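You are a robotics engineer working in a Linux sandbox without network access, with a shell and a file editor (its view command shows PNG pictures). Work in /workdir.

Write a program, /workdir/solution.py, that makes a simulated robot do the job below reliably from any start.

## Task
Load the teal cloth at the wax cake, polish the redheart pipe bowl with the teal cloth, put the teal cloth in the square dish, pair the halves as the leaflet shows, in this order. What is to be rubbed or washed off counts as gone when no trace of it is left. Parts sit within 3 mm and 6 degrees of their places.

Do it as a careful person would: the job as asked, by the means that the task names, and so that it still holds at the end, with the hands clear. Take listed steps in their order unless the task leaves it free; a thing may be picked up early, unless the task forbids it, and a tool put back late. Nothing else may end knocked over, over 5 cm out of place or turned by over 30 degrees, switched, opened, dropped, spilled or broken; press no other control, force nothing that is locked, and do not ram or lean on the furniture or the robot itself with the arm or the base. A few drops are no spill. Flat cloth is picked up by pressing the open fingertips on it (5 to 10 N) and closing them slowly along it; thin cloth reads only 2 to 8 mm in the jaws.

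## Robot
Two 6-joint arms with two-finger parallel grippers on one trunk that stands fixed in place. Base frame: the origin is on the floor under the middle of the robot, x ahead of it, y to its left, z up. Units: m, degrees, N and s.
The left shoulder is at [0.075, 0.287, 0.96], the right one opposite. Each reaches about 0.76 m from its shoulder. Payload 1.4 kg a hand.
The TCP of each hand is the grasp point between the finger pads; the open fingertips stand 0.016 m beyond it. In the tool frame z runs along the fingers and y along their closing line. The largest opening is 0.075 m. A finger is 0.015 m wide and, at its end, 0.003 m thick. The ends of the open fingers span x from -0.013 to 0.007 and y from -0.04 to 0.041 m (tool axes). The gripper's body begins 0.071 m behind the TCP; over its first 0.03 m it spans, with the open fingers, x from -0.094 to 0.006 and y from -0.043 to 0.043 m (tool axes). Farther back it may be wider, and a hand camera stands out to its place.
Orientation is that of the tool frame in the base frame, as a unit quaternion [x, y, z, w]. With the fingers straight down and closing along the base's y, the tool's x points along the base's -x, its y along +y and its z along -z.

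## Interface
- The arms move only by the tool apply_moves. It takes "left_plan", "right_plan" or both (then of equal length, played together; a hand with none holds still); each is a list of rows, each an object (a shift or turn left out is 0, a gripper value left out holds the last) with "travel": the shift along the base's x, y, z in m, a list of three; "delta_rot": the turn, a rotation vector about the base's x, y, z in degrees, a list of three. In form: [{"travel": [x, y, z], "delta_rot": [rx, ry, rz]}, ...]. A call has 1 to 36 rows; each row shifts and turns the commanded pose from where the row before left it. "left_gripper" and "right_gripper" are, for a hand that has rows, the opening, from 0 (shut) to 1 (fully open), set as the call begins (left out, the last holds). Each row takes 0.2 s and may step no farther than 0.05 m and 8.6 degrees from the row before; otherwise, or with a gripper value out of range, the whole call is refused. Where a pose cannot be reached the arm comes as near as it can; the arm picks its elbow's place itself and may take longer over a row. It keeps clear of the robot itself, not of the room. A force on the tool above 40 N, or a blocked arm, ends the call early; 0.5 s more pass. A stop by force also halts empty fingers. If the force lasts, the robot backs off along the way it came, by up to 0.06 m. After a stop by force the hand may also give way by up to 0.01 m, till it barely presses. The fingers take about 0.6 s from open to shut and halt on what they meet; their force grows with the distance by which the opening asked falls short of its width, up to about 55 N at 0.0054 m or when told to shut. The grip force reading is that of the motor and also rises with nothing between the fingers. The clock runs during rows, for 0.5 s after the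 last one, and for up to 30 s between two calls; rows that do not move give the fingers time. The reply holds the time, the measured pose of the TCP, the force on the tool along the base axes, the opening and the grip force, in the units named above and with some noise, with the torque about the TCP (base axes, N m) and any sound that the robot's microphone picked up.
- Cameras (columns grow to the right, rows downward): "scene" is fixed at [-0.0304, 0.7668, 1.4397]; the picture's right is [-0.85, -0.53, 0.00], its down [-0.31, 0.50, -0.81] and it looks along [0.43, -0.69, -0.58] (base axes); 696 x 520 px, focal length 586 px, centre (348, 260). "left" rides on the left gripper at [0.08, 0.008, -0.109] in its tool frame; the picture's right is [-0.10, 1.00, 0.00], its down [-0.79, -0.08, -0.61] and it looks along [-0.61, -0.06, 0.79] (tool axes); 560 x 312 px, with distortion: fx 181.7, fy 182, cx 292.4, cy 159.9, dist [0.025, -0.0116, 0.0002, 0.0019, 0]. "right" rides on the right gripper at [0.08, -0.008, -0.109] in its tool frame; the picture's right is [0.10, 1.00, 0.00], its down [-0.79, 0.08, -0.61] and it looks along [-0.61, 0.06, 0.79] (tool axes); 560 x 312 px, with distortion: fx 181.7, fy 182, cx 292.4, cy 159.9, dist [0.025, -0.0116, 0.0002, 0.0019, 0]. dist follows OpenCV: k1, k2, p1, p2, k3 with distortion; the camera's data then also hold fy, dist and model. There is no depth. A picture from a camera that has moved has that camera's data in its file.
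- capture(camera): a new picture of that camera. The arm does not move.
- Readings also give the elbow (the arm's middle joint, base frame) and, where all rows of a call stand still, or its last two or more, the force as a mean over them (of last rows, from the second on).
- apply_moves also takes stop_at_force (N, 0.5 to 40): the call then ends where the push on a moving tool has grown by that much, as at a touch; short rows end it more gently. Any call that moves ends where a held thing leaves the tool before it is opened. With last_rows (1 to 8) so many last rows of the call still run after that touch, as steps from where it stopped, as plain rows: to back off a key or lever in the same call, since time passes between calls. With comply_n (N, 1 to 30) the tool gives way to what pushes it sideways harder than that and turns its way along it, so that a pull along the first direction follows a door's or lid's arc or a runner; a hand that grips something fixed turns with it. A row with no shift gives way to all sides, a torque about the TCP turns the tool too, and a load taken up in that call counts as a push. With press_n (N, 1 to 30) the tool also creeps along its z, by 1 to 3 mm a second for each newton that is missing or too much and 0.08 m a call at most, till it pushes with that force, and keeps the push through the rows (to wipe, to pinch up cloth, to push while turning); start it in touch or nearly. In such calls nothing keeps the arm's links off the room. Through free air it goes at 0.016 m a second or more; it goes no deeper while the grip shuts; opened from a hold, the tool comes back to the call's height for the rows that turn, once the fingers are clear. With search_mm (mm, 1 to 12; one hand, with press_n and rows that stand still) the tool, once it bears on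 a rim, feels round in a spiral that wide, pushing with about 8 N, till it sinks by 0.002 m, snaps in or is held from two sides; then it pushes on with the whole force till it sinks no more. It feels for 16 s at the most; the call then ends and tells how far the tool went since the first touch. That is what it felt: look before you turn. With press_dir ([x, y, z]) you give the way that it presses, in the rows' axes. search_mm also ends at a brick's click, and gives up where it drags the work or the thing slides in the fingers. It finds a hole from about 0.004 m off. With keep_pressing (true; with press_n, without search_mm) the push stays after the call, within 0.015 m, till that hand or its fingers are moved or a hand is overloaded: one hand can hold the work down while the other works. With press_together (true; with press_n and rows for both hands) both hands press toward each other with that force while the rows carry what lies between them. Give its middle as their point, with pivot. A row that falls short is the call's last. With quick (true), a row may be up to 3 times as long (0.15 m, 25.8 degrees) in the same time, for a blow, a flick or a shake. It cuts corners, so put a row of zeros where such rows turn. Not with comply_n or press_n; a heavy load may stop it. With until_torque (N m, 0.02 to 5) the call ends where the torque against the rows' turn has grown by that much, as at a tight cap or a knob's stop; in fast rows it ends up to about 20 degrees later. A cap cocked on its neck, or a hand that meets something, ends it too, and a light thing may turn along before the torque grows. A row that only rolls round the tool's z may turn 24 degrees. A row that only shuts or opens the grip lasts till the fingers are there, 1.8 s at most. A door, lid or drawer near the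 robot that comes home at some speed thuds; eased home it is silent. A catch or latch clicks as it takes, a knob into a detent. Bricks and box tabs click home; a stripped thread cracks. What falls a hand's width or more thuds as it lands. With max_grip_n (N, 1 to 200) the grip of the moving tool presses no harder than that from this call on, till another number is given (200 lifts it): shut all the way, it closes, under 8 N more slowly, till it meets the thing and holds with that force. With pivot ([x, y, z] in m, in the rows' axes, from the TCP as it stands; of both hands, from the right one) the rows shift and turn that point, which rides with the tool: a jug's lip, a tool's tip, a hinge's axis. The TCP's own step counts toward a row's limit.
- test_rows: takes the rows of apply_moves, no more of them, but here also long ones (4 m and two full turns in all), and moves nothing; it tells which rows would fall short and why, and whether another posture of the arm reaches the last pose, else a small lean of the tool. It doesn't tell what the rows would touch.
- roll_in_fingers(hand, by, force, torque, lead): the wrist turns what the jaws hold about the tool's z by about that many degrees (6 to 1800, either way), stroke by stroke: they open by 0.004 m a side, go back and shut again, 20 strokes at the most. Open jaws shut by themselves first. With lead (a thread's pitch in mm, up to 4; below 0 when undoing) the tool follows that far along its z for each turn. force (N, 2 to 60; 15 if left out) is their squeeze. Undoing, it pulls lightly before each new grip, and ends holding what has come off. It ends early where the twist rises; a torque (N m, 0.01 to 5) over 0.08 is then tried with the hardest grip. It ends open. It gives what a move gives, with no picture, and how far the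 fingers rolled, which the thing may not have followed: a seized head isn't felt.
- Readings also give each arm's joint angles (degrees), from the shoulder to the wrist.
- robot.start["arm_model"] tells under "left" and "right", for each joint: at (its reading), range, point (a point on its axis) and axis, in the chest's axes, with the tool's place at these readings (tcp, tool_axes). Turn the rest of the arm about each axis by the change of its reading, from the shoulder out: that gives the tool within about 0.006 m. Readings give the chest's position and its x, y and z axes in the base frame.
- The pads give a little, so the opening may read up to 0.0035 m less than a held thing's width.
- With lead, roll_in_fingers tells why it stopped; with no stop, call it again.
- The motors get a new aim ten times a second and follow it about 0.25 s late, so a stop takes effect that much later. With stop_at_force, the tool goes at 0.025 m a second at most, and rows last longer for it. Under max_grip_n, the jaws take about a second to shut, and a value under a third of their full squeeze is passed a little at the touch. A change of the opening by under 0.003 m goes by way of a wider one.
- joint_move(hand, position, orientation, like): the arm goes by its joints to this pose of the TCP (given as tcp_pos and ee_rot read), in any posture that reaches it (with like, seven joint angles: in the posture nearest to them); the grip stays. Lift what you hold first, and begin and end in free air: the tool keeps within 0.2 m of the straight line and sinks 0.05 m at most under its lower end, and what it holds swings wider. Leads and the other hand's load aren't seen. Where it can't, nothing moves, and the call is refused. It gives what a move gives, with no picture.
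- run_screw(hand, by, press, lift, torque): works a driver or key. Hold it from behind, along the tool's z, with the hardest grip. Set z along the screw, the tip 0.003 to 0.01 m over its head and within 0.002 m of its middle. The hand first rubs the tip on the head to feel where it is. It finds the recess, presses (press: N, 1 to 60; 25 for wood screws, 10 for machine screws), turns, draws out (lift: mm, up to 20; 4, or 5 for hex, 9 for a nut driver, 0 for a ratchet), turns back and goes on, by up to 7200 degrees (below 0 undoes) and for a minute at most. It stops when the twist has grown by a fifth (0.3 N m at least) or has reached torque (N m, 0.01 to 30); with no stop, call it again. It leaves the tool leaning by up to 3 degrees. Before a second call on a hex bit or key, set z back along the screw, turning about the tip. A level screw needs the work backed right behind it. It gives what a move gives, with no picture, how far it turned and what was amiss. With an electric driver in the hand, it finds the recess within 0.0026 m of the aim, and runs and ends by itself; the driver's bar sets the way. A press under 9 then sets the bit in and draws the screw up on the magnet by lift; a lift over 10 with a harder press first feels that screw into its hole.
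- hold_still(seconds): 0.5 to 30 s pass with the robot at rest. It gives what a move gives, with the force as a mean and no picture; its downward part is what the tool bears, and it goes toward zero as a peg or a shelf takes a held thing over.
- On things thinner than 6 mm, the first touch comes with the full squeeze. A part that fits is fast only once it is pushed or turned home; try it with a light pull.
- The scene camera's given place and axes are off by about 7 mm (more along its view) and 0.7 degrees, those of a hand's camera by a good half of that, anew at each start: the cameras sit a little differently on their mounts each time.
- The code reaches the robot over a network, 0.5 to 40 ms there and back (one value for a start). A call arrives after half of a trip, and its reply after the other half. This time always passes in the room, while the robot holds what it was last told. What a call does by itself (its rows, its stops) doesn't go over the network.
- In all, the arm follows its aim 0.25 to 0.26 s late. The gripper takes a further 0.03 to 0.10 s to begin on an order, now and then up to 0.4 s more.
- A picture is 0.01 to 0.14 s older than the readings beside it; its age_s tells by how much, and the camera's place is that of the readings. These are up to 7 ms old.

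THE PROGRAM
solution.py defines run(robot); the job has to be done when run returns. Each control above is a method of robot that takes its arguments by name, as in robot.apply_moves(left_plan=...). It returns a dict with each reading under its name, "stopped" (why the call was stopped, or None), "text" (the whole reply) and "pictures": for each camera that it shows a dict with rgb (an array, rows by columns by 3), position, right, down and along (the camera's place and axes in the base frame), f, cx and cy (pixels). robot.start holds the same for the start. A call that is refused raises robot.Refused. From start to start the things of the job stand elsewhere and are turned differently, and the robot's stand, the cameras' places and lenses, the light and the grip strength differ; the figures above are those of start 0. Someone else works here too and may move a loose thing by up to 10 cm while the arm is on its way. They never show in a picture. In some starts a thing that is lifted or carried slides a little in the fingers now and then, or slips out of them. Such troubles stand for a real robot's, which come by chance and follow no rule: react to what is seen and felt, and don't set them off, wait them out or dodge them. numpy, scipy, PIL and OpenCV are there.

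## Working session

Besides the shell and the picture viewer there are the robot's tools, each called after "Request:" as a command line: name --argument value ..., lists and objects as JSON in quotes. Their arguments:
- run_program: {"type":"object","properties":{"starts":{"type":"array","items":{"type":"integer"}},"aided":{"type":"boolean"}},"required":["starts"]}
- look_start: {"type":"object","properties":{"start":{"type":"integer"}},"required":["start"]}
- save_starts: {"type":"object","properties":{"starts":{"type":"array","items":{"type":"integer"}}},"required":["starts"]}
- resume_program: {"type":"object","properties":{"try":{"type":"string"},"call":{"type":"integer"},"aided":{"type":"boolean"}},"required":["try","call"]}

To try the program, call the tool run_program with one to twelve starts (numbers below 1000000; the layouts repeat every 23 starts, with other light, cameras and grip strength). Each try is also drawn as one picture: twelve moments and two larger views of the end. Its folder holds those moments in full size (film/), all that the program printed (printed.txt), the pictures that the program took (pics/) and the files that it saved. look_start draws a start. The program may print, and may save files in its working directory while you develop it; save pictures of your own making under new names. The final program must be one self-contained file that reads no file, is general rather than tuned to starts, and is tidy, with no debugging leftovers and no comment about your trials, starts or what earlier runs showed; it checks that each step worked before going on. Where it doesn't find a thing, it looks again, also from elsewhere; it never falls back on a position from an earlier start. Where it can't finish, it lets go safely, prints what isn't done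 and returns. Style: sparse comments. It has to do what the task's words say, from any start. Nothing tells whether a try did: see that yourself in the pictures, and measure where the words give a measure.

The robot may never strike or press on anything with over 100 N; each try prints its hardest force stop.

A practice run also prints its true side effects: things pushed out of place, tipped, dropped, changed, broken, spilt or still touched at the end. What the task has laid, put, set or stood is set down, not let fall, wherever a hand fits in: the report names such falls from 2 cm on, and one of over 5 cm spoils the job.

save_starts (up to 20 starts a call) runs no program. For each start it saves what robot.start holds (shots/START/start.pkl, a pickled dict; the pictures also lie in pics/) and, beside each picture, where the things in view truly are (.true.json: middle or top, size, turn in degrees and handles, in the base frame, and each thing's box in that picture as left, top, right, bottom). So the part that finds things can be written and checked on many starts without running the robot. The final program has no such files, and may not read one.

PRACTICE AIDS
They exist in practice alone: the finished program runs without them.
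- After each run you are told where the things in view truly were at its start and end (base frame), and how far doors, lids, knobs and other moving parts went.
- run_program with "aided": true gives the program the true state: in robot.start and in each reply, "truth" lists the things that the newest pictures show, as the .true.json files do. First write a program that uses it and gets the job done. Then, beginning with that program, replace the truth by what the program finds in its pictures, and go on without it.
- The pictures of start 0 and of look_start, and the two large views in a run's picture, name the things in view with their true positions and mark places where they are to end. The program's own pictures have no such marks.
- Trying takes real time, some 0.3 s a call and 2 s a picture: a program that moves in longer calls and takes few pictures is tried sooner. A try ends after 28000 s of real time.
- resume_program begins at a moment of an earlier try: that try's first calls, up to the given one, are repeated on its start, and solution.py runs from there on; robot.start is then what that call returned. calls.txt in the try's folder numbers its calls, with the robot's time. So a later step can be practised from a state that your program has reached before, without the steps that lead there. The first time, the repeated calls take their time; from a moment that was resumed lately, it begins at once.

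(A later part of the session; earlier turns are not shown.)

```bash
cd /workdir && cat src/f_plan.py; cat src/a_kin.py
```

```text
from e_world import *

PAD = np.array([(0.007, 0, -0.05), (0.007, 0, 0.016), (-0.008, 0, 0.016), (-0.013, 0, 0.01), (-0.03, 0, -0.012)])
PICK_GAP, RACK_GAP, DIP = 0.052, 0.038, 6
LEAFLET = (shift(0.07) @ pose(ry(18)) @ shift(0.02, 0, 0.14), np.array([0.02, 0.2, 0.14]))
PLATFORM = (shift(0, 0, 0.82), np.array([0.19, 0.5, 0.12]))


Grasp = namedtuple('Grasp', 'T gap width cost')
Leg = namedtuple('Leg', 'arm grasp place last cost')


def grasp(kind, azimuth, tilt, back=0., up=0., aside=0., gap=PICK_GAP, on_studs=False):
    """The tool's pose on a part: low on its sides and as near its middle as the studs allow, or on its ends or studs."""
    R = aim(azimuth, tilt)
    edge = np.vstack([np.linspace(a, b, 25) for a, b in zip(PAD, PAD[1:])]) @ R.T
    z = (0.0035 if kind == 'stem' else 0.009) + up - edge[:, 2].min()
    cost = 250 * back + 250 * up + 0.05 * max(-tilt, 0) + 150 * (PICK_GAP - gap)
    if azimuth % 180:
        return Grasp(pose(R, (0, -(R @ (0, 0, 0.009))[1] - back * R[1, 2], z)), gap + LENGTH - WIDTH - 0.004, LENGTH, cost + 2)
    if on_studs:
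        return Grasp(pose(R, STUD[kind] - R @ (0.002, 0, 0.011) + (0, aside, 0.001)), gap + 0.008, WIDTH + 0.008, cost + 8)
    places = np.arange(-0.05, 0.02, 0.0005)
    free = norm(edge + np.outer(places, (1, 0, 0))[:, None] + (0, 0, z) - STUD[kind]).min(1) > STUD_RADIUS + 0.004
    x = min(places[free.argmin() - 1] - 0.001, -(R @ TIP)[0])
    return Grasp(pose(R, (x - back, aside, z)), gap, WIDTH, cost)


def plain_grasps(kind):
    return [grasp(kind, a, t) for a in (0, 180) for t in (-12, -4, 4, 12, 20, 27, 33, 38, 42, 45, 48, 50, 52)]


def awkward_grasps(kind):
    """For parts that lie far out or close beside something."""
    ways = [dict(back=b, up=u) for b in (0, 0.006, 0.012) for u in (0, 0.004, 0.009) if kind == 'bowl' or b < 0.01 and u < 0.005]
    ways += [dict(on_studs=True)]
    openings = [{}, dict(gap=0.04)] + [dict(gap=0.038, aside=y) for y in (-0.0035, 0.0035)]
    return [grasp(kind, a, t, **way, **opening) for a in ((0, 180, 90, -90) if kind == 'bowl' else (0, 180))
            for t in (4, 20, 27, 33, 38, 42, 45, 48, 51, 54, 56, 58) for way in ways for opening in openings]


def turning_grasps(kind):
    """Grasps from all round, on the sides or the ends, each with as much of the pads on the wood as its depth allows."""
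    shape, block, grasps = SHAPES[kind], np.eye(3) if kind == 'bowl' else ry(-SLOPE), []
    finger = Solid(np.vstack([PAD + (0, y, 0) for y in (-1, 1)]))
    pad = np.array([(x, y, z) for x in (-0.007, -0.003, 0.001, 0.005) for y in (-1, 1) for z in (0.014, 0.01, 0.006, 0.002)])
    asides = np.arange(-0.016, 0.0161, 0.001)
    for across, width in ((0, WIDTH), (180, WIDTH), (90, LENGTH), (-90, LENGTH)):
        for R in block @ rz(across) @ ry(np.arange(0, 360, 8)):
            for depth in (-0.012, -0.006, 0., 0.006):
                T = pose(R, shape.middle + (np.outer(asides, (1, 0, 0)) + (0, 0, depth - TIP[2])) @ R.T)
                share = ramp(shape.solids[0].distance(apply(T, pad * (1, width / 2 - 0.003, 1))), 0.0005, -0.0025).reshape(-1, 4, 2, 4).mean((1, 3)).min(1)
                on_stud = (width == WIDTH) & (finger.distance(apply(inv(T), [STUD[kind]]))[:, 0] < STUD_RADIUS + 0.003)
                cost = 12 * (1 - share) ** 2 + 120 * np.hypot(asides, depth) + 99 * on_stud
                if cost.min() < 8:
                    grasps.append(Grasp(T[cost.argmin()], max(PICK_GAP, width + 0.022), width, cost.min()))
    return grasps


def tips_at(R, point):
    return pose(R, point) @ shift(*-TIP)


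def nips(kind):
    """The fingertips on the two nearest corners, not quite square to them: enough to draw a part over the table."""
    points, grasps = SHAPES[kind].solids[0].points, []
    tops = points[points[:, 2] > 0.004]
    for side, skew in product((0, 180, 90, -90), (0, -10, 10, -20, 20, -30, 30)):
        corners = tops[np.argsort(tops @ rz(side)[:, 0])[:2]] @ rz(side + skew)
        for tilt, overlap, below in product((30, 40, 46, 50, 53, 55, 57, 59, 61), (0.007, 0.011, 0.016), (0.003, 0.007)):
            point = (corners[:, 0].max() + overlap, corners[:, 1].mean(), max(corners[:, 2].min() - below, 0.0075))
            cost = 0.004 * skew ** 2 + 350 * (0.016 - overlap) + 300 * (0.007 - below)
            grasps.append(Grasp(tips_at(aim(side + skew, tilt), rz(side + skew) @ point), OPEN if side % 180 else 0.06, None, cost))
    return grasps


GRASPS = {kind: (plain_grasps(kind), awkward_grasps(kind), turning_grasps(kind)) for kind in STUD}
NIPS = {kind: nips(kind) for kind in STUD}


def box_distance(P, T, half):
    return norm(np.maximum(np.abs(apply(inv(T), P)) - half, 0))


class Planner:
    """Chooses hands and grasps, and places on the table where a part is put down to be taken anew."""

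    def __init__(self, world, skip=()):
        self.world = world
        bodies = [world.rack] + [b for n, b in world.things.items() if n not in skip]
        self.boxes = [(b.T @ T, half) for b in bodies for T, half in b.shape.boxes] + [PLATFORM]
        self.foreign = cKDTree(np.vstack([world.CELLS[world.covered > world.bare, :2], [(9, 9)]]))

    def crowding(self, T, balls):
        """A cost that grows as the hand nears things; those only guessed at are never ruled out."""
        P, radius = apply(T, balls[..., :3]), balls[..., 3]
        height = P[..., 2] - radius - TABLE
        sure = np.where(radius > 0.01, 2.5 * height, np.where(height > 0.001, 1., height))
        guessed = box_distance(P, self.world.rack.T @ LEAFLET[0], LEAFLET[1]) - radius
        low = (height < 0.065) | (P[..., 0] < 0.23)
        sure[low] = np.minimum(sure[low], np.min([box_distance(P[low], *b) for b in self.boxes], 0) - radius[low])
        low = height < 0.04
        beside = self.foreign.query(P[low][:, :2], distance_upper_bound=0.06)[0] - radius[low]
        guessed[low] = np.minimum(guessed[low], np.maximum(beside, height[low] - 0.028))
        sure, guessed = sure.min(-1), guessed.min(-1)
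        return np.where(sure > -0.0015, 7 * ramp(sure, 0.014, 0) ** 2 + 12 * ramp(sure, 0.004, -0.0015)
                        + 16 * ramp(guessed, 0.01, -0.012) ** 2, np.inf)

    def cost(self, arm, T, gaps):
        """The cost of tool poses, each with its opening; those that have failed before cost more."""
        q = arm.joints(T)
        room = joint_room(q)
        cost, fine = np.full(room.shape, np.inf), (room > 0) & (T[..., 2, 2] < -0.3)
        if fine.any():
            gaps, index = np.unique(np.broadcast_to(gaps, room.shape)[fine], return_inverse=True)
            balls = np.array([hand_balls(gap, arm.side) for gap in gaps])[index]
            cost[fine] = 5 * ramp(room[fine], 22, 0) ** 2 + 2.5 * ramp(q[fine][:, 2], BENT + 14, BENT - 10) + self.crowding(T[fine], balls)
        for failed in arm.mishaps:
            cost += 6 * ramp(norm((T - failed)[..., :3, 3]), 0.015, 0.005) * ramp(norm((T - failed)[..., :3, :3], (-2, -1)), 0.22, 0.05)
        return cost

    def costs(self, grasps, places, gap=None):
        """For each place of a part, the cost of each hand with each grasp."""
        places, tools, gaps = np.reshape(places, (-1, 1, 4, 4)), np.array([g.T for g in grasps]), gap or [g.gap for g in grasps]
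        return np.block([[self.cost(arm, places[k:k + 50] @ tools, gaps) + (np.inf if arm.held else 0) for arm in self.world.arms]
                         for k in range(0, len(places), 50)])

    def pick_costs(self, grasps, start):
        return self.costs(grasps, start).reshape(2, -1) + [g.cost for g in grasps]

    def free_room(self, P):
        """How far points on the table lie from anything but bare table."""
        world = self.world
        unknown = cKDTree(world.CELLS[world.covered >= world.bare, :2])
        return np.min([box_distance(P, *b) for b in self.boxes] + [unknown.query(P[:, :2])[0] + 0.015], 0)

    def spots(self, count=14):
        P = self.world.CELLS
        P = P[(P[:, 0] > 0.265) & (P[:, 0] < 0.54) & (P[:, 1] > -0.36) & (P[:, 1] < 0.42)]
        room = self.free_room(P)
        worth, chosen = np.where(room > 0.04, np.minimum(room, 0.075) - 0.06 * np.abs(P[:, 1]), -1), []
        while len(chosen) < count and worth.max() > 0:
            chosen.append(worth.argmax())
            worth[norm(P - P[chosen[-1]]) < 0.055] = -1
        return P[chosen], 3 * ramp(room[chosen], 0.07, 0.04)

    def staging(self, rests=(np.eye(4),), count=14, step=15):
        """Poses for a part on the free spots, turned all ways, with the cost of each."""
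        P, cost = self.spots(count)
        places = on_table(P[:, :1], P[:, 1:2], np.arange(0, 360, step))[:, :, None] @ np.array(rests)
        return places.reshape(-1, 4, 4), np.repeat(cost, places[0].size // 16)

    def cheapest(self, grasps, start, goals, table, staging):
        """The first leg of the cheapest way to any goal; the table prices each goal for each hand and grasp."""
        leg = 10 + np.tile([g.cost for g in grasps], 2)
        first = 10 + self.pick_costs(grasps, start).ravel()
        places, ahead = goals, table.min(0)
        if (first + ahead).min() > 20 + ahead.min():
            stages, extra = staging()
            middle, places = self.costs(grasps, stages), np.concatenate([goals, stages])
            for _ in range(3):
                table = np.vstack([table[:len(goals)], middle + (extra + (middle + leg + ahead).min(1))[:, None]])
                ahead = table.min(0)
        k = (first + ahead).argmin()
        best = table[:, k].argmin()
        return Leg(self.world.arms[k // len(grasps)], grasps[k % len(grasps)], places[best], best < len(goals), (first + ahead)[k])

    def route(self, kind, start, goals, goal_costs):
        if not upright(start):
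            return self.route_upright(kind, start)
        grasps, awkward, _ = GRASPS[kind]
        cost = self.pick_costs(awkward, start).min(0)
        grasps = grasps + [awkward[k] for k in np.argsort(cost)[:14] if np.isfinite(cost[k])]
        return self.cheapest(grasps, start, goals, goal_costs(grasps), self.staging)

    def route_upright(self, kind, start):
        """Each leg turns a fallen part by a quarter at most. The last may leave it on an edge, from which it tips upright."""
        tips = np.array([(0, 0, 0)] + [s * a * np.eye(3)[k] for s in (1, -1) for a in (12, 24) for k in (0, 1)])
        lows = (SHAPES[kind].corners @ turn(tips)[:, 2].T).min(0)
        goals, extra = self.staging(pose(turn(tips), -np.outer(lows, UP)), 5, 30)
        grasps = GRASPS[kind][2]
        table = self.costs(grasps, goals) + (extra + np.resize(0.2 * norm(tips), len(goals)))[:, None]
        leg = self.cheapest(grasps, start, goals, table, lambda: self.staging(RESTS[kind][1:], 5, 30))
        return leg._replace(last=False, cost=leg.cost / 2)

    def route_home(self, kind, start, home):
        """A stem may come down slightly nose-up where the arm is too short otherwise."""
        def prices(grasps):
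            if kind == 'stem':
                costs = [self.costs(grasps, home @ pose(ry(-a), (0, 0, 0.0004 * a)), RACK_GAP) + 0.8 * a for a in (0, 3, 6, 9)]
            else:
                costs = [np.maximum(*[self.costs(grasps, home @ T, RACK_GAP) for T in (np.eye(4), pose(ry(DIP), (-0.004, 0, 0.006)))])]
            return np.where(np.tile([g.width == WIDTH for g in grasps], 2), np.min(costs, 0), np.inf)
        return self.route(kind, start, home[None], prices)

    def ways_in(self, kind, part):
        """Free shifts of a part over the table, each with the cost of grasping it afterwards."""
        ways = np.vstack([ring(length, 16) for length in (0.03, 0.055, 0.08)])
        swept = np.vstack(part.pieces()) + np.linspace(0, 1, 9)[:, None, None, None] * ways[:, None]
        room = np.min([box_distance(swept, *b) for b in self.boxes], 0).min(-1)
        ways = ways[(room[1:] > np.minimum(room[0], 0.007)).all(0)]
        if not len(ways):
            raise Trouble('a part is hemmed in')
        reach = np.min([norm((part.middle + ways)[:, :2] - (0.06, 0.3 * side)) for side in (1, -1)], 0)
        later = self.costs(GRASPS[kind][0 if upright(part.T) else 2], pose(p=ways) @ part.T).min(1)
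        return ways, np.minimum(later, 20) + 100 * np.maximum(reach, 0.62) + 30 * norm(ways)

    def pull(self, kind, part):
        """A hand, a nip and the shift to make with it, or None."""
        ways, worth = self.ways_in(kind, part)
        cost, options = self.pick_costs(NIPS[kind], part.T), []
        for k, j in zip(*np.unravel_index(np.argsort(cost, None)[:12], cost.shape)):
            arm, nip = self.world.arms[k], NIPS[kind][j]
            total = cost[k, j] + worth + np.max([self.cost(arm, pose(p=s * ways) @ part.T @ nip.T, nip.gap) for s in (0.3, 0.6, 1)], 0)
            options.append((total.min(), arm, nip, ways[total.argmin()]))
        best = min(options, key=lambda option: option[0])
        return best[1:] if upright(part.T) and best[0] < worth.min() + 60 else None

    def drag(self, kind, part):
        """A hand, its pose with the shut tips on top of a part, and the shift to make with it."""
        solid, (ways, worth) = part.shape.solids[0], self.ways_in(kind, part)
        worth += 150 * (part.pieces()[0][:, 2].max() - TABLE - 0.02) * np.abs(ways @ part.T[:3, 1]) / norm(ways)
        along = np.array([0.004, 0.012] if kind == 'bowl' else [-0.0155, -0.012, -0.006, 0.002, 0.01])
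        points = apply(part.T, part.shape.middle + np.outer(along, (1, 0, 0)))
        planes = solid.planes @ inv(part.T)
        planes = planes[planes[:, 2] > 0.2]
        points[:, 2] = (-(points[:, :2] @ planes[:, :2].T + planes[:, 3]) / planes[:, 2]).min(1)
        veer, tilt, roll = np.meshgrid((-20, -12, -5, 0, 5, 12, 20), (10, 25, 38, 46, 52, 56, 62), np.arange(-105, 106, 15))
        # Leaning far over, the fingers touch with their smooth backs instead of their pads.
        awkward, options = np.tile((0.03 * np.abs(roll) + 0.05 * tilt + 20 * (tilt > 57)).ravel(), len(along)), []
        for arm in (arm for arm in self.world.arms if not arm.held):
            azimuth = np.degrees(np.arctan2(part.middle[1] - 0.3 * arm.side, part.middle[0] - 0.06))
            R = (aim(azimuth + veer, tilt) @ rz(roll)).reshape(-1, 3, 3)
            T = tips_at(R, points[:, None] + 0.003 * UP).reshape(-1, 4, 4)
            balls = hand_balls(0, arm.side)[8:]
            own = (solid.distance(apply(inv(part.T) @ T, balls[:, :3])) - balls[:, 3]).min(1)
            cost = self.cost(arm, T, 0) + 20 * ramp(own, 0.002, -0.002) + awkward
            cost += 100 * norm(apply(T, [TIP])[:, 0, :2] - part.middle[:2])
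            for k in np.argsort(cost)[:8]:
                total = cost[k] + worth + np.maximum(*[self.cost(arm, pose(p=s * ways) @ T[k], 0) for s in (0.5, 1)])
                options.append((total.min(), arm, inv(part.T) @ T[k], ways[total.argmin()]))
        best = min(options, key=lambda option: option[0])
        if not np.isfinite(best[0]):
            raise Trouble('a part is out of reach')
        return best[1:]
from collections import namedtuple
from itertools import product

import numpy as np
import cv2
from scipy import ndimage
from scipy.linalg import block_diag
from scipy.spatial import ConvexHull, cKDTree
from scipy.spatial.transform import Rotation

from hooks import trace, snap, true  # dev

TABLE = 0.74
SIDE = {'left': 1, 'right': -1}
FLIP = np.diag([-1., 1., -1.])
UPPER, FORE, FORE_BEND = 0.264, np.hypot(0.245, 0.06), np.degrees(np.arctan2(0.06, 0.245))
WRIST_LINK, WRIST_TO_TCP = 0.074, np.array([0.044, 0., 0.1663])
# Joints: azimuth, shoulder, elbow, wrist pitch, wrist yaw, roll; signed alike for both arms.
Q_LOW = np.array([-140., -80., 24., -84., -80., -113.])
Q_HIGH = np.array([140., 112., 168., 84., 80., 113.])


def axis_turn(k, deg):
    a = np.radians(np.asarray(deg, float))
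    i, j = (k + 1) % 3, (k + 2) % 3
    R = np.zeros(a.shape + (3, 3))
    R[..., k, k] = 1
    R[..., i, i] = R[..., j, j] = np.cos(a)
    R[..., j, i], R[..., i, j] = np.sin(a), -np.sin(a)
    return R


def rx(deg):
    return axis_turn(0, deg)


def ry(deg):
    return axis_turn(1, deg)


def rz(deg):
    return axis_turn(2, deg)


def pose(R=np.eye(3), p=(0, 0, 0)):
    R, p = np.asarray(R, float), np.asarray(p, float)
    T = np.zeros(np.broadcast_shapes(R.shape[:-2], p.shape[:-1]) + (4, 4))
    T[..., :3, :3], T[..., :3, 3], T[..., 3, 3] = R, p, 1
    return T


def shift(x=0., y=0., z=0.):
    return pose(p=(x, y, z))


def inv(T):
    return np.linalg.inv(T)


def apply(T, P):
    return np.asarray(P, float) @ np.swapaxes(T[..., :3, :3], -1, -2) + (T[..., None, :3, 3] if T.ndim > 2 else T[:3, 3])


def rotvec(R):
    return Rotation.from_matrix(R[..., :3, :3]).as_rotvec(degrees=True)


def turn(v):
    return Rotation.from_rotvec(v, degrees=True).as_matrix()


def yaw_of(T):
    return np.degrees(np.arctan2(T[..., 1, 0], T[..., 0, 0]))


def wrap(deg):
    return (deg + 180) % 360 - 180


def norm(v, axis=-1):
    return np.linalg.norm(v, axis=axis)


def aim(azimuth, tilt):
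    """Fingers down, leaning forward by tilt toward the azimuth, closing level."""
    return rz(azimuth) @ ry(-np.asarray(tilt, float)) @ FLIP


def blend(A, B, s):
    s = np.asarray(s, float)[..., None]
    return pose(turn(s * rotvec(B[:3, :3] @ A[:3, :3].T)) @ A[:3, :3], A[:3, 3] + s * (B[:3, 3] - A[:3, 3]))


def between(A, B):
    """Shift and turn (degrees) that take pose A to pose B, in base axes."""
    turned = B[..., :3, :3] @ np.swapaxes(A[..., :3, :3], -1, -2)
    return np.concatenate([B[..., :3, 3] - A[..., :3, 3], rotvec(turned)], -1)


def nudged(T, d):
    return pose(turn(d[..., 3:]) @ T[..., :3, :3], T[..., :3, 3] + d[..., :3])


def spread(mm, deg):
    return np.diag(np.r_[np.broadcast_to(mm, 3) / 1000, np.broadcast_to(deg, 3)] ** 2)


def on_table(x, y, yaw=0.):
    return pose(rz(yaw), np.stack(np.broadcast_arrays(x, y, TABLE), -1))


def ramp(x, zero, one):
    return np.clip((x - zero) / (one - zero), 0, 1)


def chain(side, q):
    """Tool pose and the points shoulder, elbow, wrist pitch, wrist centre."""
    q = np.asarray(q, float)
    A = rz(q[..., 0])
    shoulder = np.array([0.06, 0.3 * side, 0.96]) + 0.02 * A[..., 0]
    elbow = shoulder + UPPER * (A @ ry(q[..., 1]))[..., 2]
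    wrist = elbow + FORE * (A @ ry(q[..., 1] + q[..., 2] - FORE_BEND))[..., 2]
    B = A @ ry(q[..., 1] + q[..., 2] + q[..., 3] - 180)
    centre = wrist - WRIST_LINK * B[..., 2]
    R = B @ rx(q[..., 4]) @ rz(q[..., 5]) @ FLIP
    return pose(R, centre + R @ WRIST_TO_TCP), (shoulder, elbow, wrist, centre)


def fk(side, q):
    return chain(side, q)[0]


def ik(side, T):
    """Joint angles for tool poses; NaN where the arm is too short."""
    R = T[..., :3, :3]
    c = T[..., :3, 3] - R @ WRIST_TO_TCP - np.array([0.06, 0.3 * side, 0.96])
    azimuth = np.degrees(np.arctan2(c[..., 1], c[..., 0]))
    M = rz(-azimuth) @ R @ FLIP
    pitch = np.arctan2(M[..., 0, 2], M[..., 2, 2])
    yaw = -np.degrees(np.arcsin(np.clip(M[..., 1, 2], -1, 1)))
    roll = np.degrees(np.arctan2(M[..., 1, 0], M[..., 1, 1]))
    out = np.hypot(c[..., 0], c[..., 1]) - 0.02 + WRIST_LINK * np.sin(pitch)
    up = c[..., 2] + WRIST_LINK * np.cos(pitch)
    with np.errstate(invalid='ignore'):
        bend = np.arccos((out ** 2 + up ** 2 - UPPER ** 2 - FORE ** 2) / (2 * UPPER * FORE))
    lean = np.degrees(np.arctan2(out, up) - np.arctan2(FORE * np.sin(bend), UPPER + FORE * np.cos(bend)))
    elbow = np.degrees(bend) + FORE_BEND
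    return np.stack([azimuth, lean, elbow, np.degrees(pitch) + 180 - lean - elbow, yaw, roll], -1)


def joint_room(q):
    """Degrees left to the nearest joint limit; negative where out of reach."""
    return np.nan_to_num(np.minimum(q - Q_LOW, Q_HIGH - q).min(-1), nan=-99.)
```

```bash
cd /workdir && cat tr.sh; grep -n "LEG holly stem" runs/033_start38/trace.txt | head; awk '/LEG holly stem/{f=1} f' runs/033_start38/trace.txt | grep -v "^.*  fit" | cut -c1-190 | head -75
```

```text
#!/bin/bash
# tr.sh RUN: short digest of a trace
grep "TROUBLE\|ERROR\|DRAG\|dragged\|SLID\|seeking\| red \|cloth in\|DONE\|bench" runs/$1/trace.txt | sed 's/TRUE.*//; s/the //g' | cut -c1-${2:-130}
205:475 p170 t794 LEG holly stem right True 11.28 tilt 52.00 gap 52.00 [597.9 19.6] -0.18
475 p170 t794 LEG holly stem right True 11.28 tilt 52.00 gap 52.00 [597.9 19.6] -0.18
481 p172 t807 reach 0.03 True 0.81 [-4.3 -0.4 -1.7 -0.1 0.4 -0.3]
484 p173 t811 reach 0.00 True 0.71 [3.9 1.7 3.1 0.4 -1.6 0.8]
490 p173 t818 shut 24.90
491 p174 t818 in hand [-4.1 -1.0 0.2 1.3 -1.5 0.3]
496 p176 t828 over [1.3 0.5 4.3 0.3 -1.0 0.3] 0.69
499 p177 t831 over [2.4 0.8 4.5 0.7 -1.2 0.2] 0.69
502 p178 t834 over [3.2 1.1 4.7 0.9 -1.3 0.1] 0.69
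505 p179 t836 over [3.7 1.5 4.3 0.1 -2.1 -0.2] 0.69
510 p181 t841 down [-1.9 -2.4 8.9 0.4 -2.0 -0.2] 7.96 [-7.5 -5.7 5.2]
511 p181 t843 force [-14.2 -9.0 3.7]
513 p182 t844 pushed [6.0 3.1 11.0 0.5 -2.3 -0.2] 9.91 [-0.8 -0.8 -0.8]
514 p182 t847 force [-13.7 -9.7 3.1]
516 p183 t848 pushed [15.7 9.5 11.0 1.6 -4.0 0.1] 9.02 [0.5 0.6 -0.1]
517 p183 t851 force [-14.4 -11.3 3.2]
519 p184 t852 pushed [25.3 16.0 11.6 2.8 -5.8 0.4] 8.61 [6.4 5.2 0.4]
522 p184 t857 SLID [1.4 -0.1 -11.3 0.1 19.6 -0.0] 0.18 0.68
524 p186 t860 over [-2.5 2.7 6.3 0.0 -0.6 0.5] 0.67
527 p187 t863 over [-0.7 -1.6 -0.3 -0.9 -0.9 -0.2] 0.67
529 p188 t865 over [-0.5 -0.8 -0.4 -0.4 -1.0 -0.5] 0.67
531 p189 t868 down [-6.4 -3.7 4.1 -0.3 -1.0 -0.4] 3.58 [-9.0 -6.8 3.8]
532 p189 t871 force [-12.5 -8.9 4.4]
534 p190 t872 pushed [7.3 6.7 8.9 -0.2 -1.1 -0.2] 8.43 [-2.7 -2.3 0.4]
535 p190 t876 force [-12.3 -10.6 4.2]
537 p191 t877 pushed [14.2 12.2 10.8 -0.2 -1.1 -0.3] 10.28 [-4.9 -3.8 -1.3]
538 p191 t880 force [-10.3 -8.3 2.4]
540 p192 t881 pushed [21.4 16.0 4.7 -0.5 -1.0 -0.5] 4.20 [-3.0 -1.7 0.1]
545 p194 t890 over [-2.0 0.4 5.8 0.2 -0.7 0.3] 0.69
548 p195 t893 over [-0.7 0.1 5.9 0.3 -0.9 0.1] 0.69
551 p196 t896 over [-0.2 0.0 6.0 0.5 -1.1 0.1] 0.69
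554 p197 t898 over [0.4 0.0 6.1 0.7 -1.2 0.2] 0.69
559 p199 t904 down [-3.1 -3.7 7.9 1.0 -1.6 0.2] 7.03 [-7.7 -6.4 4.1]
560 p199 t907 force [-13.9 -10.6 4.0]
562 p200 t908 pushed [6.0 2.2 6.3 0.3 -0.5 -0.0] 6.06 [-2.9 -1.3 -0.4]
563 p200 t911 force [-14.5 -10.1 4.1]
565 p201 t912 pushed [12.2 6.3 5.0 0.1 -0.2 0.0] 4.92 [-8.1 -4.7 0.2]
566 p201 t915 force [-16.2 -11.1 4.0]
568 p202 t916 pushed [16.8 9.7 5.6 0.2 -0.2 -0.2] 5.50 [2.9 2.4 -0.3]
573 p204 t924 over [-2.1 -2.2 1.0 -0.2 -0.4 0.2] 0.67
576 p205 t927 over [0.4 -0.6 0.8 0.7 -0.5 0.4] 0.67
579 p206 t930 over [0.6 0.0 0.9 1.0 -0.6 0.5] 0.67
581 p207 t932 down [-5.2 -4.3 -1.1 0.7 -0.2 0.3] -1.33 [-7.2 -5.4 4.9]
582 p207 t935 force [-17.1 -10.4 3.5]
584 p208 t936 pushed [4.3 2.3 1.5 0.5 0.3 0.4] 1.29 [-1.3 -0.2 -1.2]
585 p208 t938 force [-16.8 -10.5 3.9]
587 p209 t939 pushed [9.0 5.7 2.6 0.5 0.4 0.3] 2.31 [-3.6 -2.3 0.1]
588 p209 t942 force [-12.4 -8.5 4.1]
590 p210 t943 pushed [13.1 8.6 2.5 0.5 0.5 0.1] 2.20 [3.4 2.6 -0.9]
590 p210 t943 TROUBLE the holly stem does not go into its place
593 p210 t951 TROUBLE in recovery the right arm fell short of its path
595 p210 t955 SLID [-6.6 0.2 -2.0 0.1 21.9 0.1] 0.04 0.32
597 p211 t958 TROUBLE in recovery the right arm fell short of its path
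600 p211 t965 TROUBLE in recovery the right arm fell short of its path
600 p211 t965 seeking holly stem [537.6 -205.8 748.3]
604 p212 t979 seeking holly stem [537.6 -205.8 748.3]
606 p213 t982 seeking holly stem [627.6 -205.8 748.3]
608 p214 t985 seeking holly stem [537.6 -115.8 748.3]
610 p215 t987 seeking holly stem [447.6 -205.8 748.3]
612 p216 t989 seeking holly stem [537.6 -295.8 748.3]
614 p217 t991 seeking holly stem [330.0 -200.0 740.0]
616 p218 t993 seeking holly stem [500.0 -200.0 740.0]
618 p219 t995 seeking holly stem [700.0 -200.0 740.0]
620 p220 t998 seeking holly stem [330.0 -400.0 740.0]
623 p221 t1005 seeking holly stem [500.0 -400.0 740.0]
626 p222 t1014 seeking holly stem [700.0 -400.0 740.0]
629 p223 t1024 seeking holly stem [330.0 0.0 740.0]
632 p224 t1034 seeking holly stem [500.0 0.0 740.0]
634 p225 t1036 seeking holly stem [700.0 0.0 740.0]
636 p226 t1039 seeking holly stem [330.0 200.0 740.0]
638 p227 t1043 seeking holly stem [500.0 200.0 740.0]
640 p228 t1046 seeking holly stem [700.0 200.0 740.0]
642 p229 t1049 seeking holly stem [330.0 400.0 740.0]
644 p230 t1053 seeking holly stem [500.0 400.0 740.0]
646 p231 t1057 seeking holly stem [700.0 400.0 740.0]
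648 p232 t1060 TROUBLE the holly stem was not found
```

View /workdir/runs/033_start38/film.png

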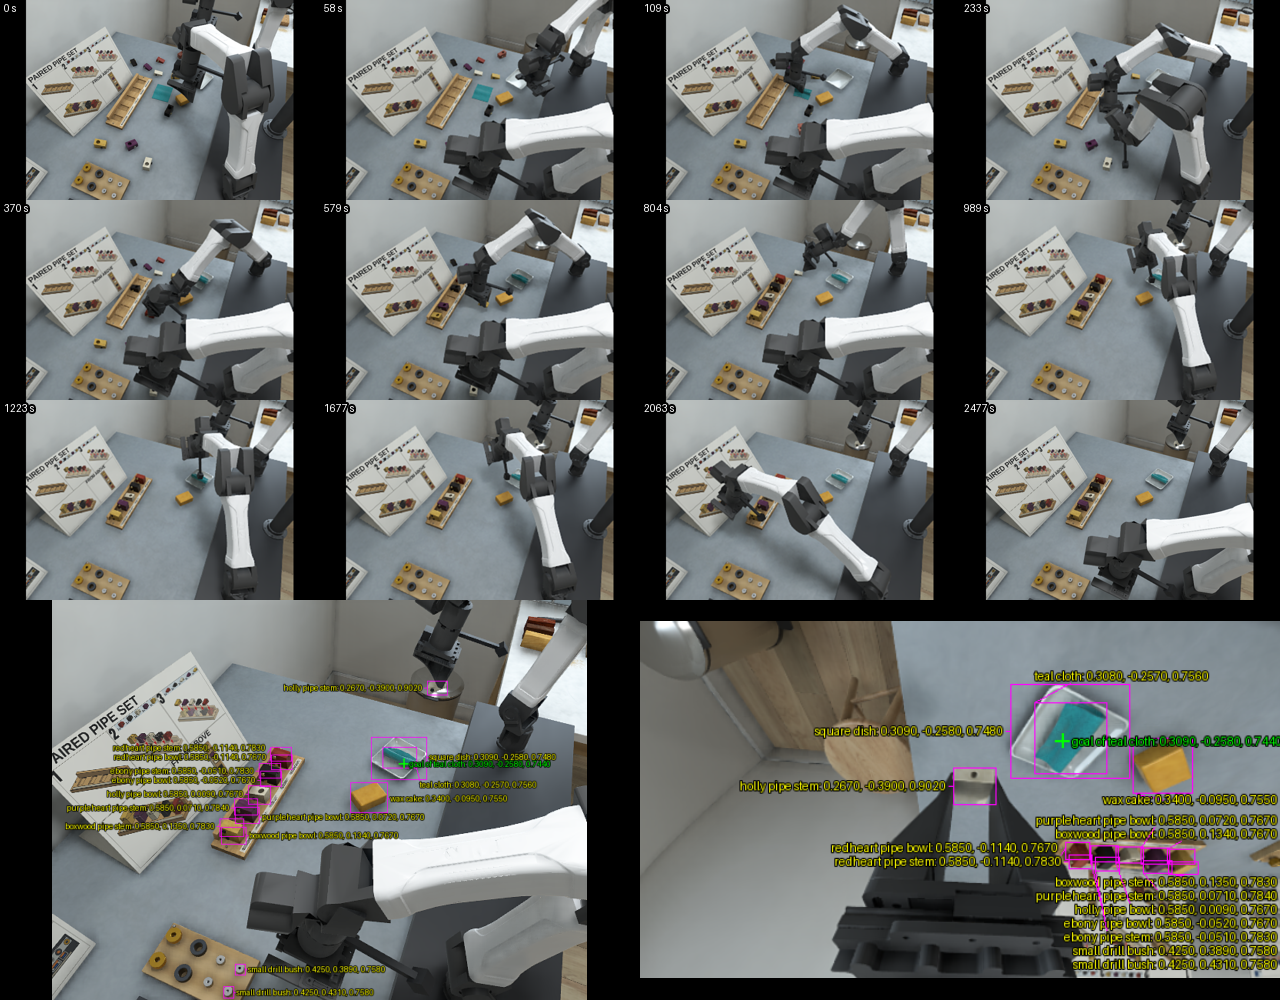

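```bash
cd /workdir && cat sn.py; sed -n 195,212p runs/033_start38/trace.txt | cut -c1-250; python sn.py 033_start38 "[173,174,175,176,179,181,182,184,185,186,192,210]" 4 2 "(200,60,400,230)"
```

```text
"""sn.py RUN picture-numbers [cols scale crop]: overlays of the program's own fits"""
from vis import *
import gzip,pickle
def snaps(run):
    d=sorted(glob.glob(f'/workdir/runs/{run}') or glob.glob(f'/workdir/runs/{run}*'))[0]
    return dev.load(run),pickle.load(gzip.open(d+'/snaps.pkl.gz'))
def view_of(log,s):
    v=View(dev.pic(log[s['call']][2]['pictures'][s['arm']])); v.T=s['T']; v.hidden=np.unpackbits(s['hidden']).reshape(v.hidden.shape)>0; return v
def overlay(log,s,k,scale=1,crop=None,marks=True):
    v=view_of(log,s); B=[Body(SHAPES['rack'],s['rack'])]; B[0].support=1
    for n,(T,su,m,t) in s['things'].items():
        b=Body(SHAPES[n.split()[-1]],T); b.support=float(n in s['fresh']); B.append(b)
    if s['held']:
        b=Body(SHAPES[s['held'][0].split()[-1]],s['held'][1]); b.support=s['held'][2]; B.append(b); v.hidden[:]=False
    im=draw(v,B if marks else [],scale,crop,B,mask=False); cv2.putText(im,f"p{k} {s['arm'][0]} {s['score']:.2f}",(4,18),0,.6,(0,0,255),2); return im
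if __name__=='__main__':
    a=sys.argv; log,S=snaps(a[1]); crop=eval(a[5]) if len(a)>5 else None
    save([overlay(log,S[abs(k)-1],abs(k),float(a[4]) if len(a)>4 else 1,crop,k>0) for k in eval(a[2])],int(a[3]) if len(a)>3 else 3)
457 p162 t765 reach 0.03 True 0.74 [0.5 1.6 0.6 -0.3 0.1 0.8]
459 p163 t767 reach 0.00 True 0.70 [1.0 1.0 0.9 -0.2 -0.1 0.2]
460 p163 t770 shut 25.40
461 p164 t770 in hand [-0.0 0.3 -2.1 -0.2 -0.1 -0.3]
466 p166 t780 over [-0.4 2.3 0.5 0.0 -0.7 -0.1] 0.00
468 p167 t782 over [-1.6 -0.2 -1.3 -0.7 -0.3 -0.2] 0.00
470 p168 t785 dipped [-11.1 0.5 4.8 -0.6 6.2 0.3] [-5.9 3.8 4.8]
472 p169 t790 sunk [-0.8 0.1 0.0 0.4 0.2 -0.4] [11.4 -5.7 -1.1]
475 p170 t794 examine holly bowl [-0.3 0.2 0.1 -0.1 0.0 -0.5] 0.93 0.93 
475 p170 t794 DONE holly bowl 
475 p170 t794 LEG holly stem right True 11.28 tilt 52.00 gap 52.00 [597.9 19.6] -0.18
481 p172 t807 reach 0.03 True 0.81 [-4.3 -0.4 -1.7 -0.1 0.4 -0.3]
484 p173 t811 reach 0.00 True 0.71 [3.9 1.7 3.1 0.4 -1.6 0.8]
490 p173 t818 shut 24.90
491 p174 t818 in hand [-4.1 -1.0 0.2 1.3 -1.5 0.3]
496 p176 t828 over [1.3 0.5 4.3 0.3 -1.0 0.3] 0.69
499 p177 t831 over [2.4 0.8 4.5 0.7 -1.2 0.2] 0.69
502 p178 t834 over [3.2 1.1 4.7 0.9 -1.3 0.1] 0.69
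```

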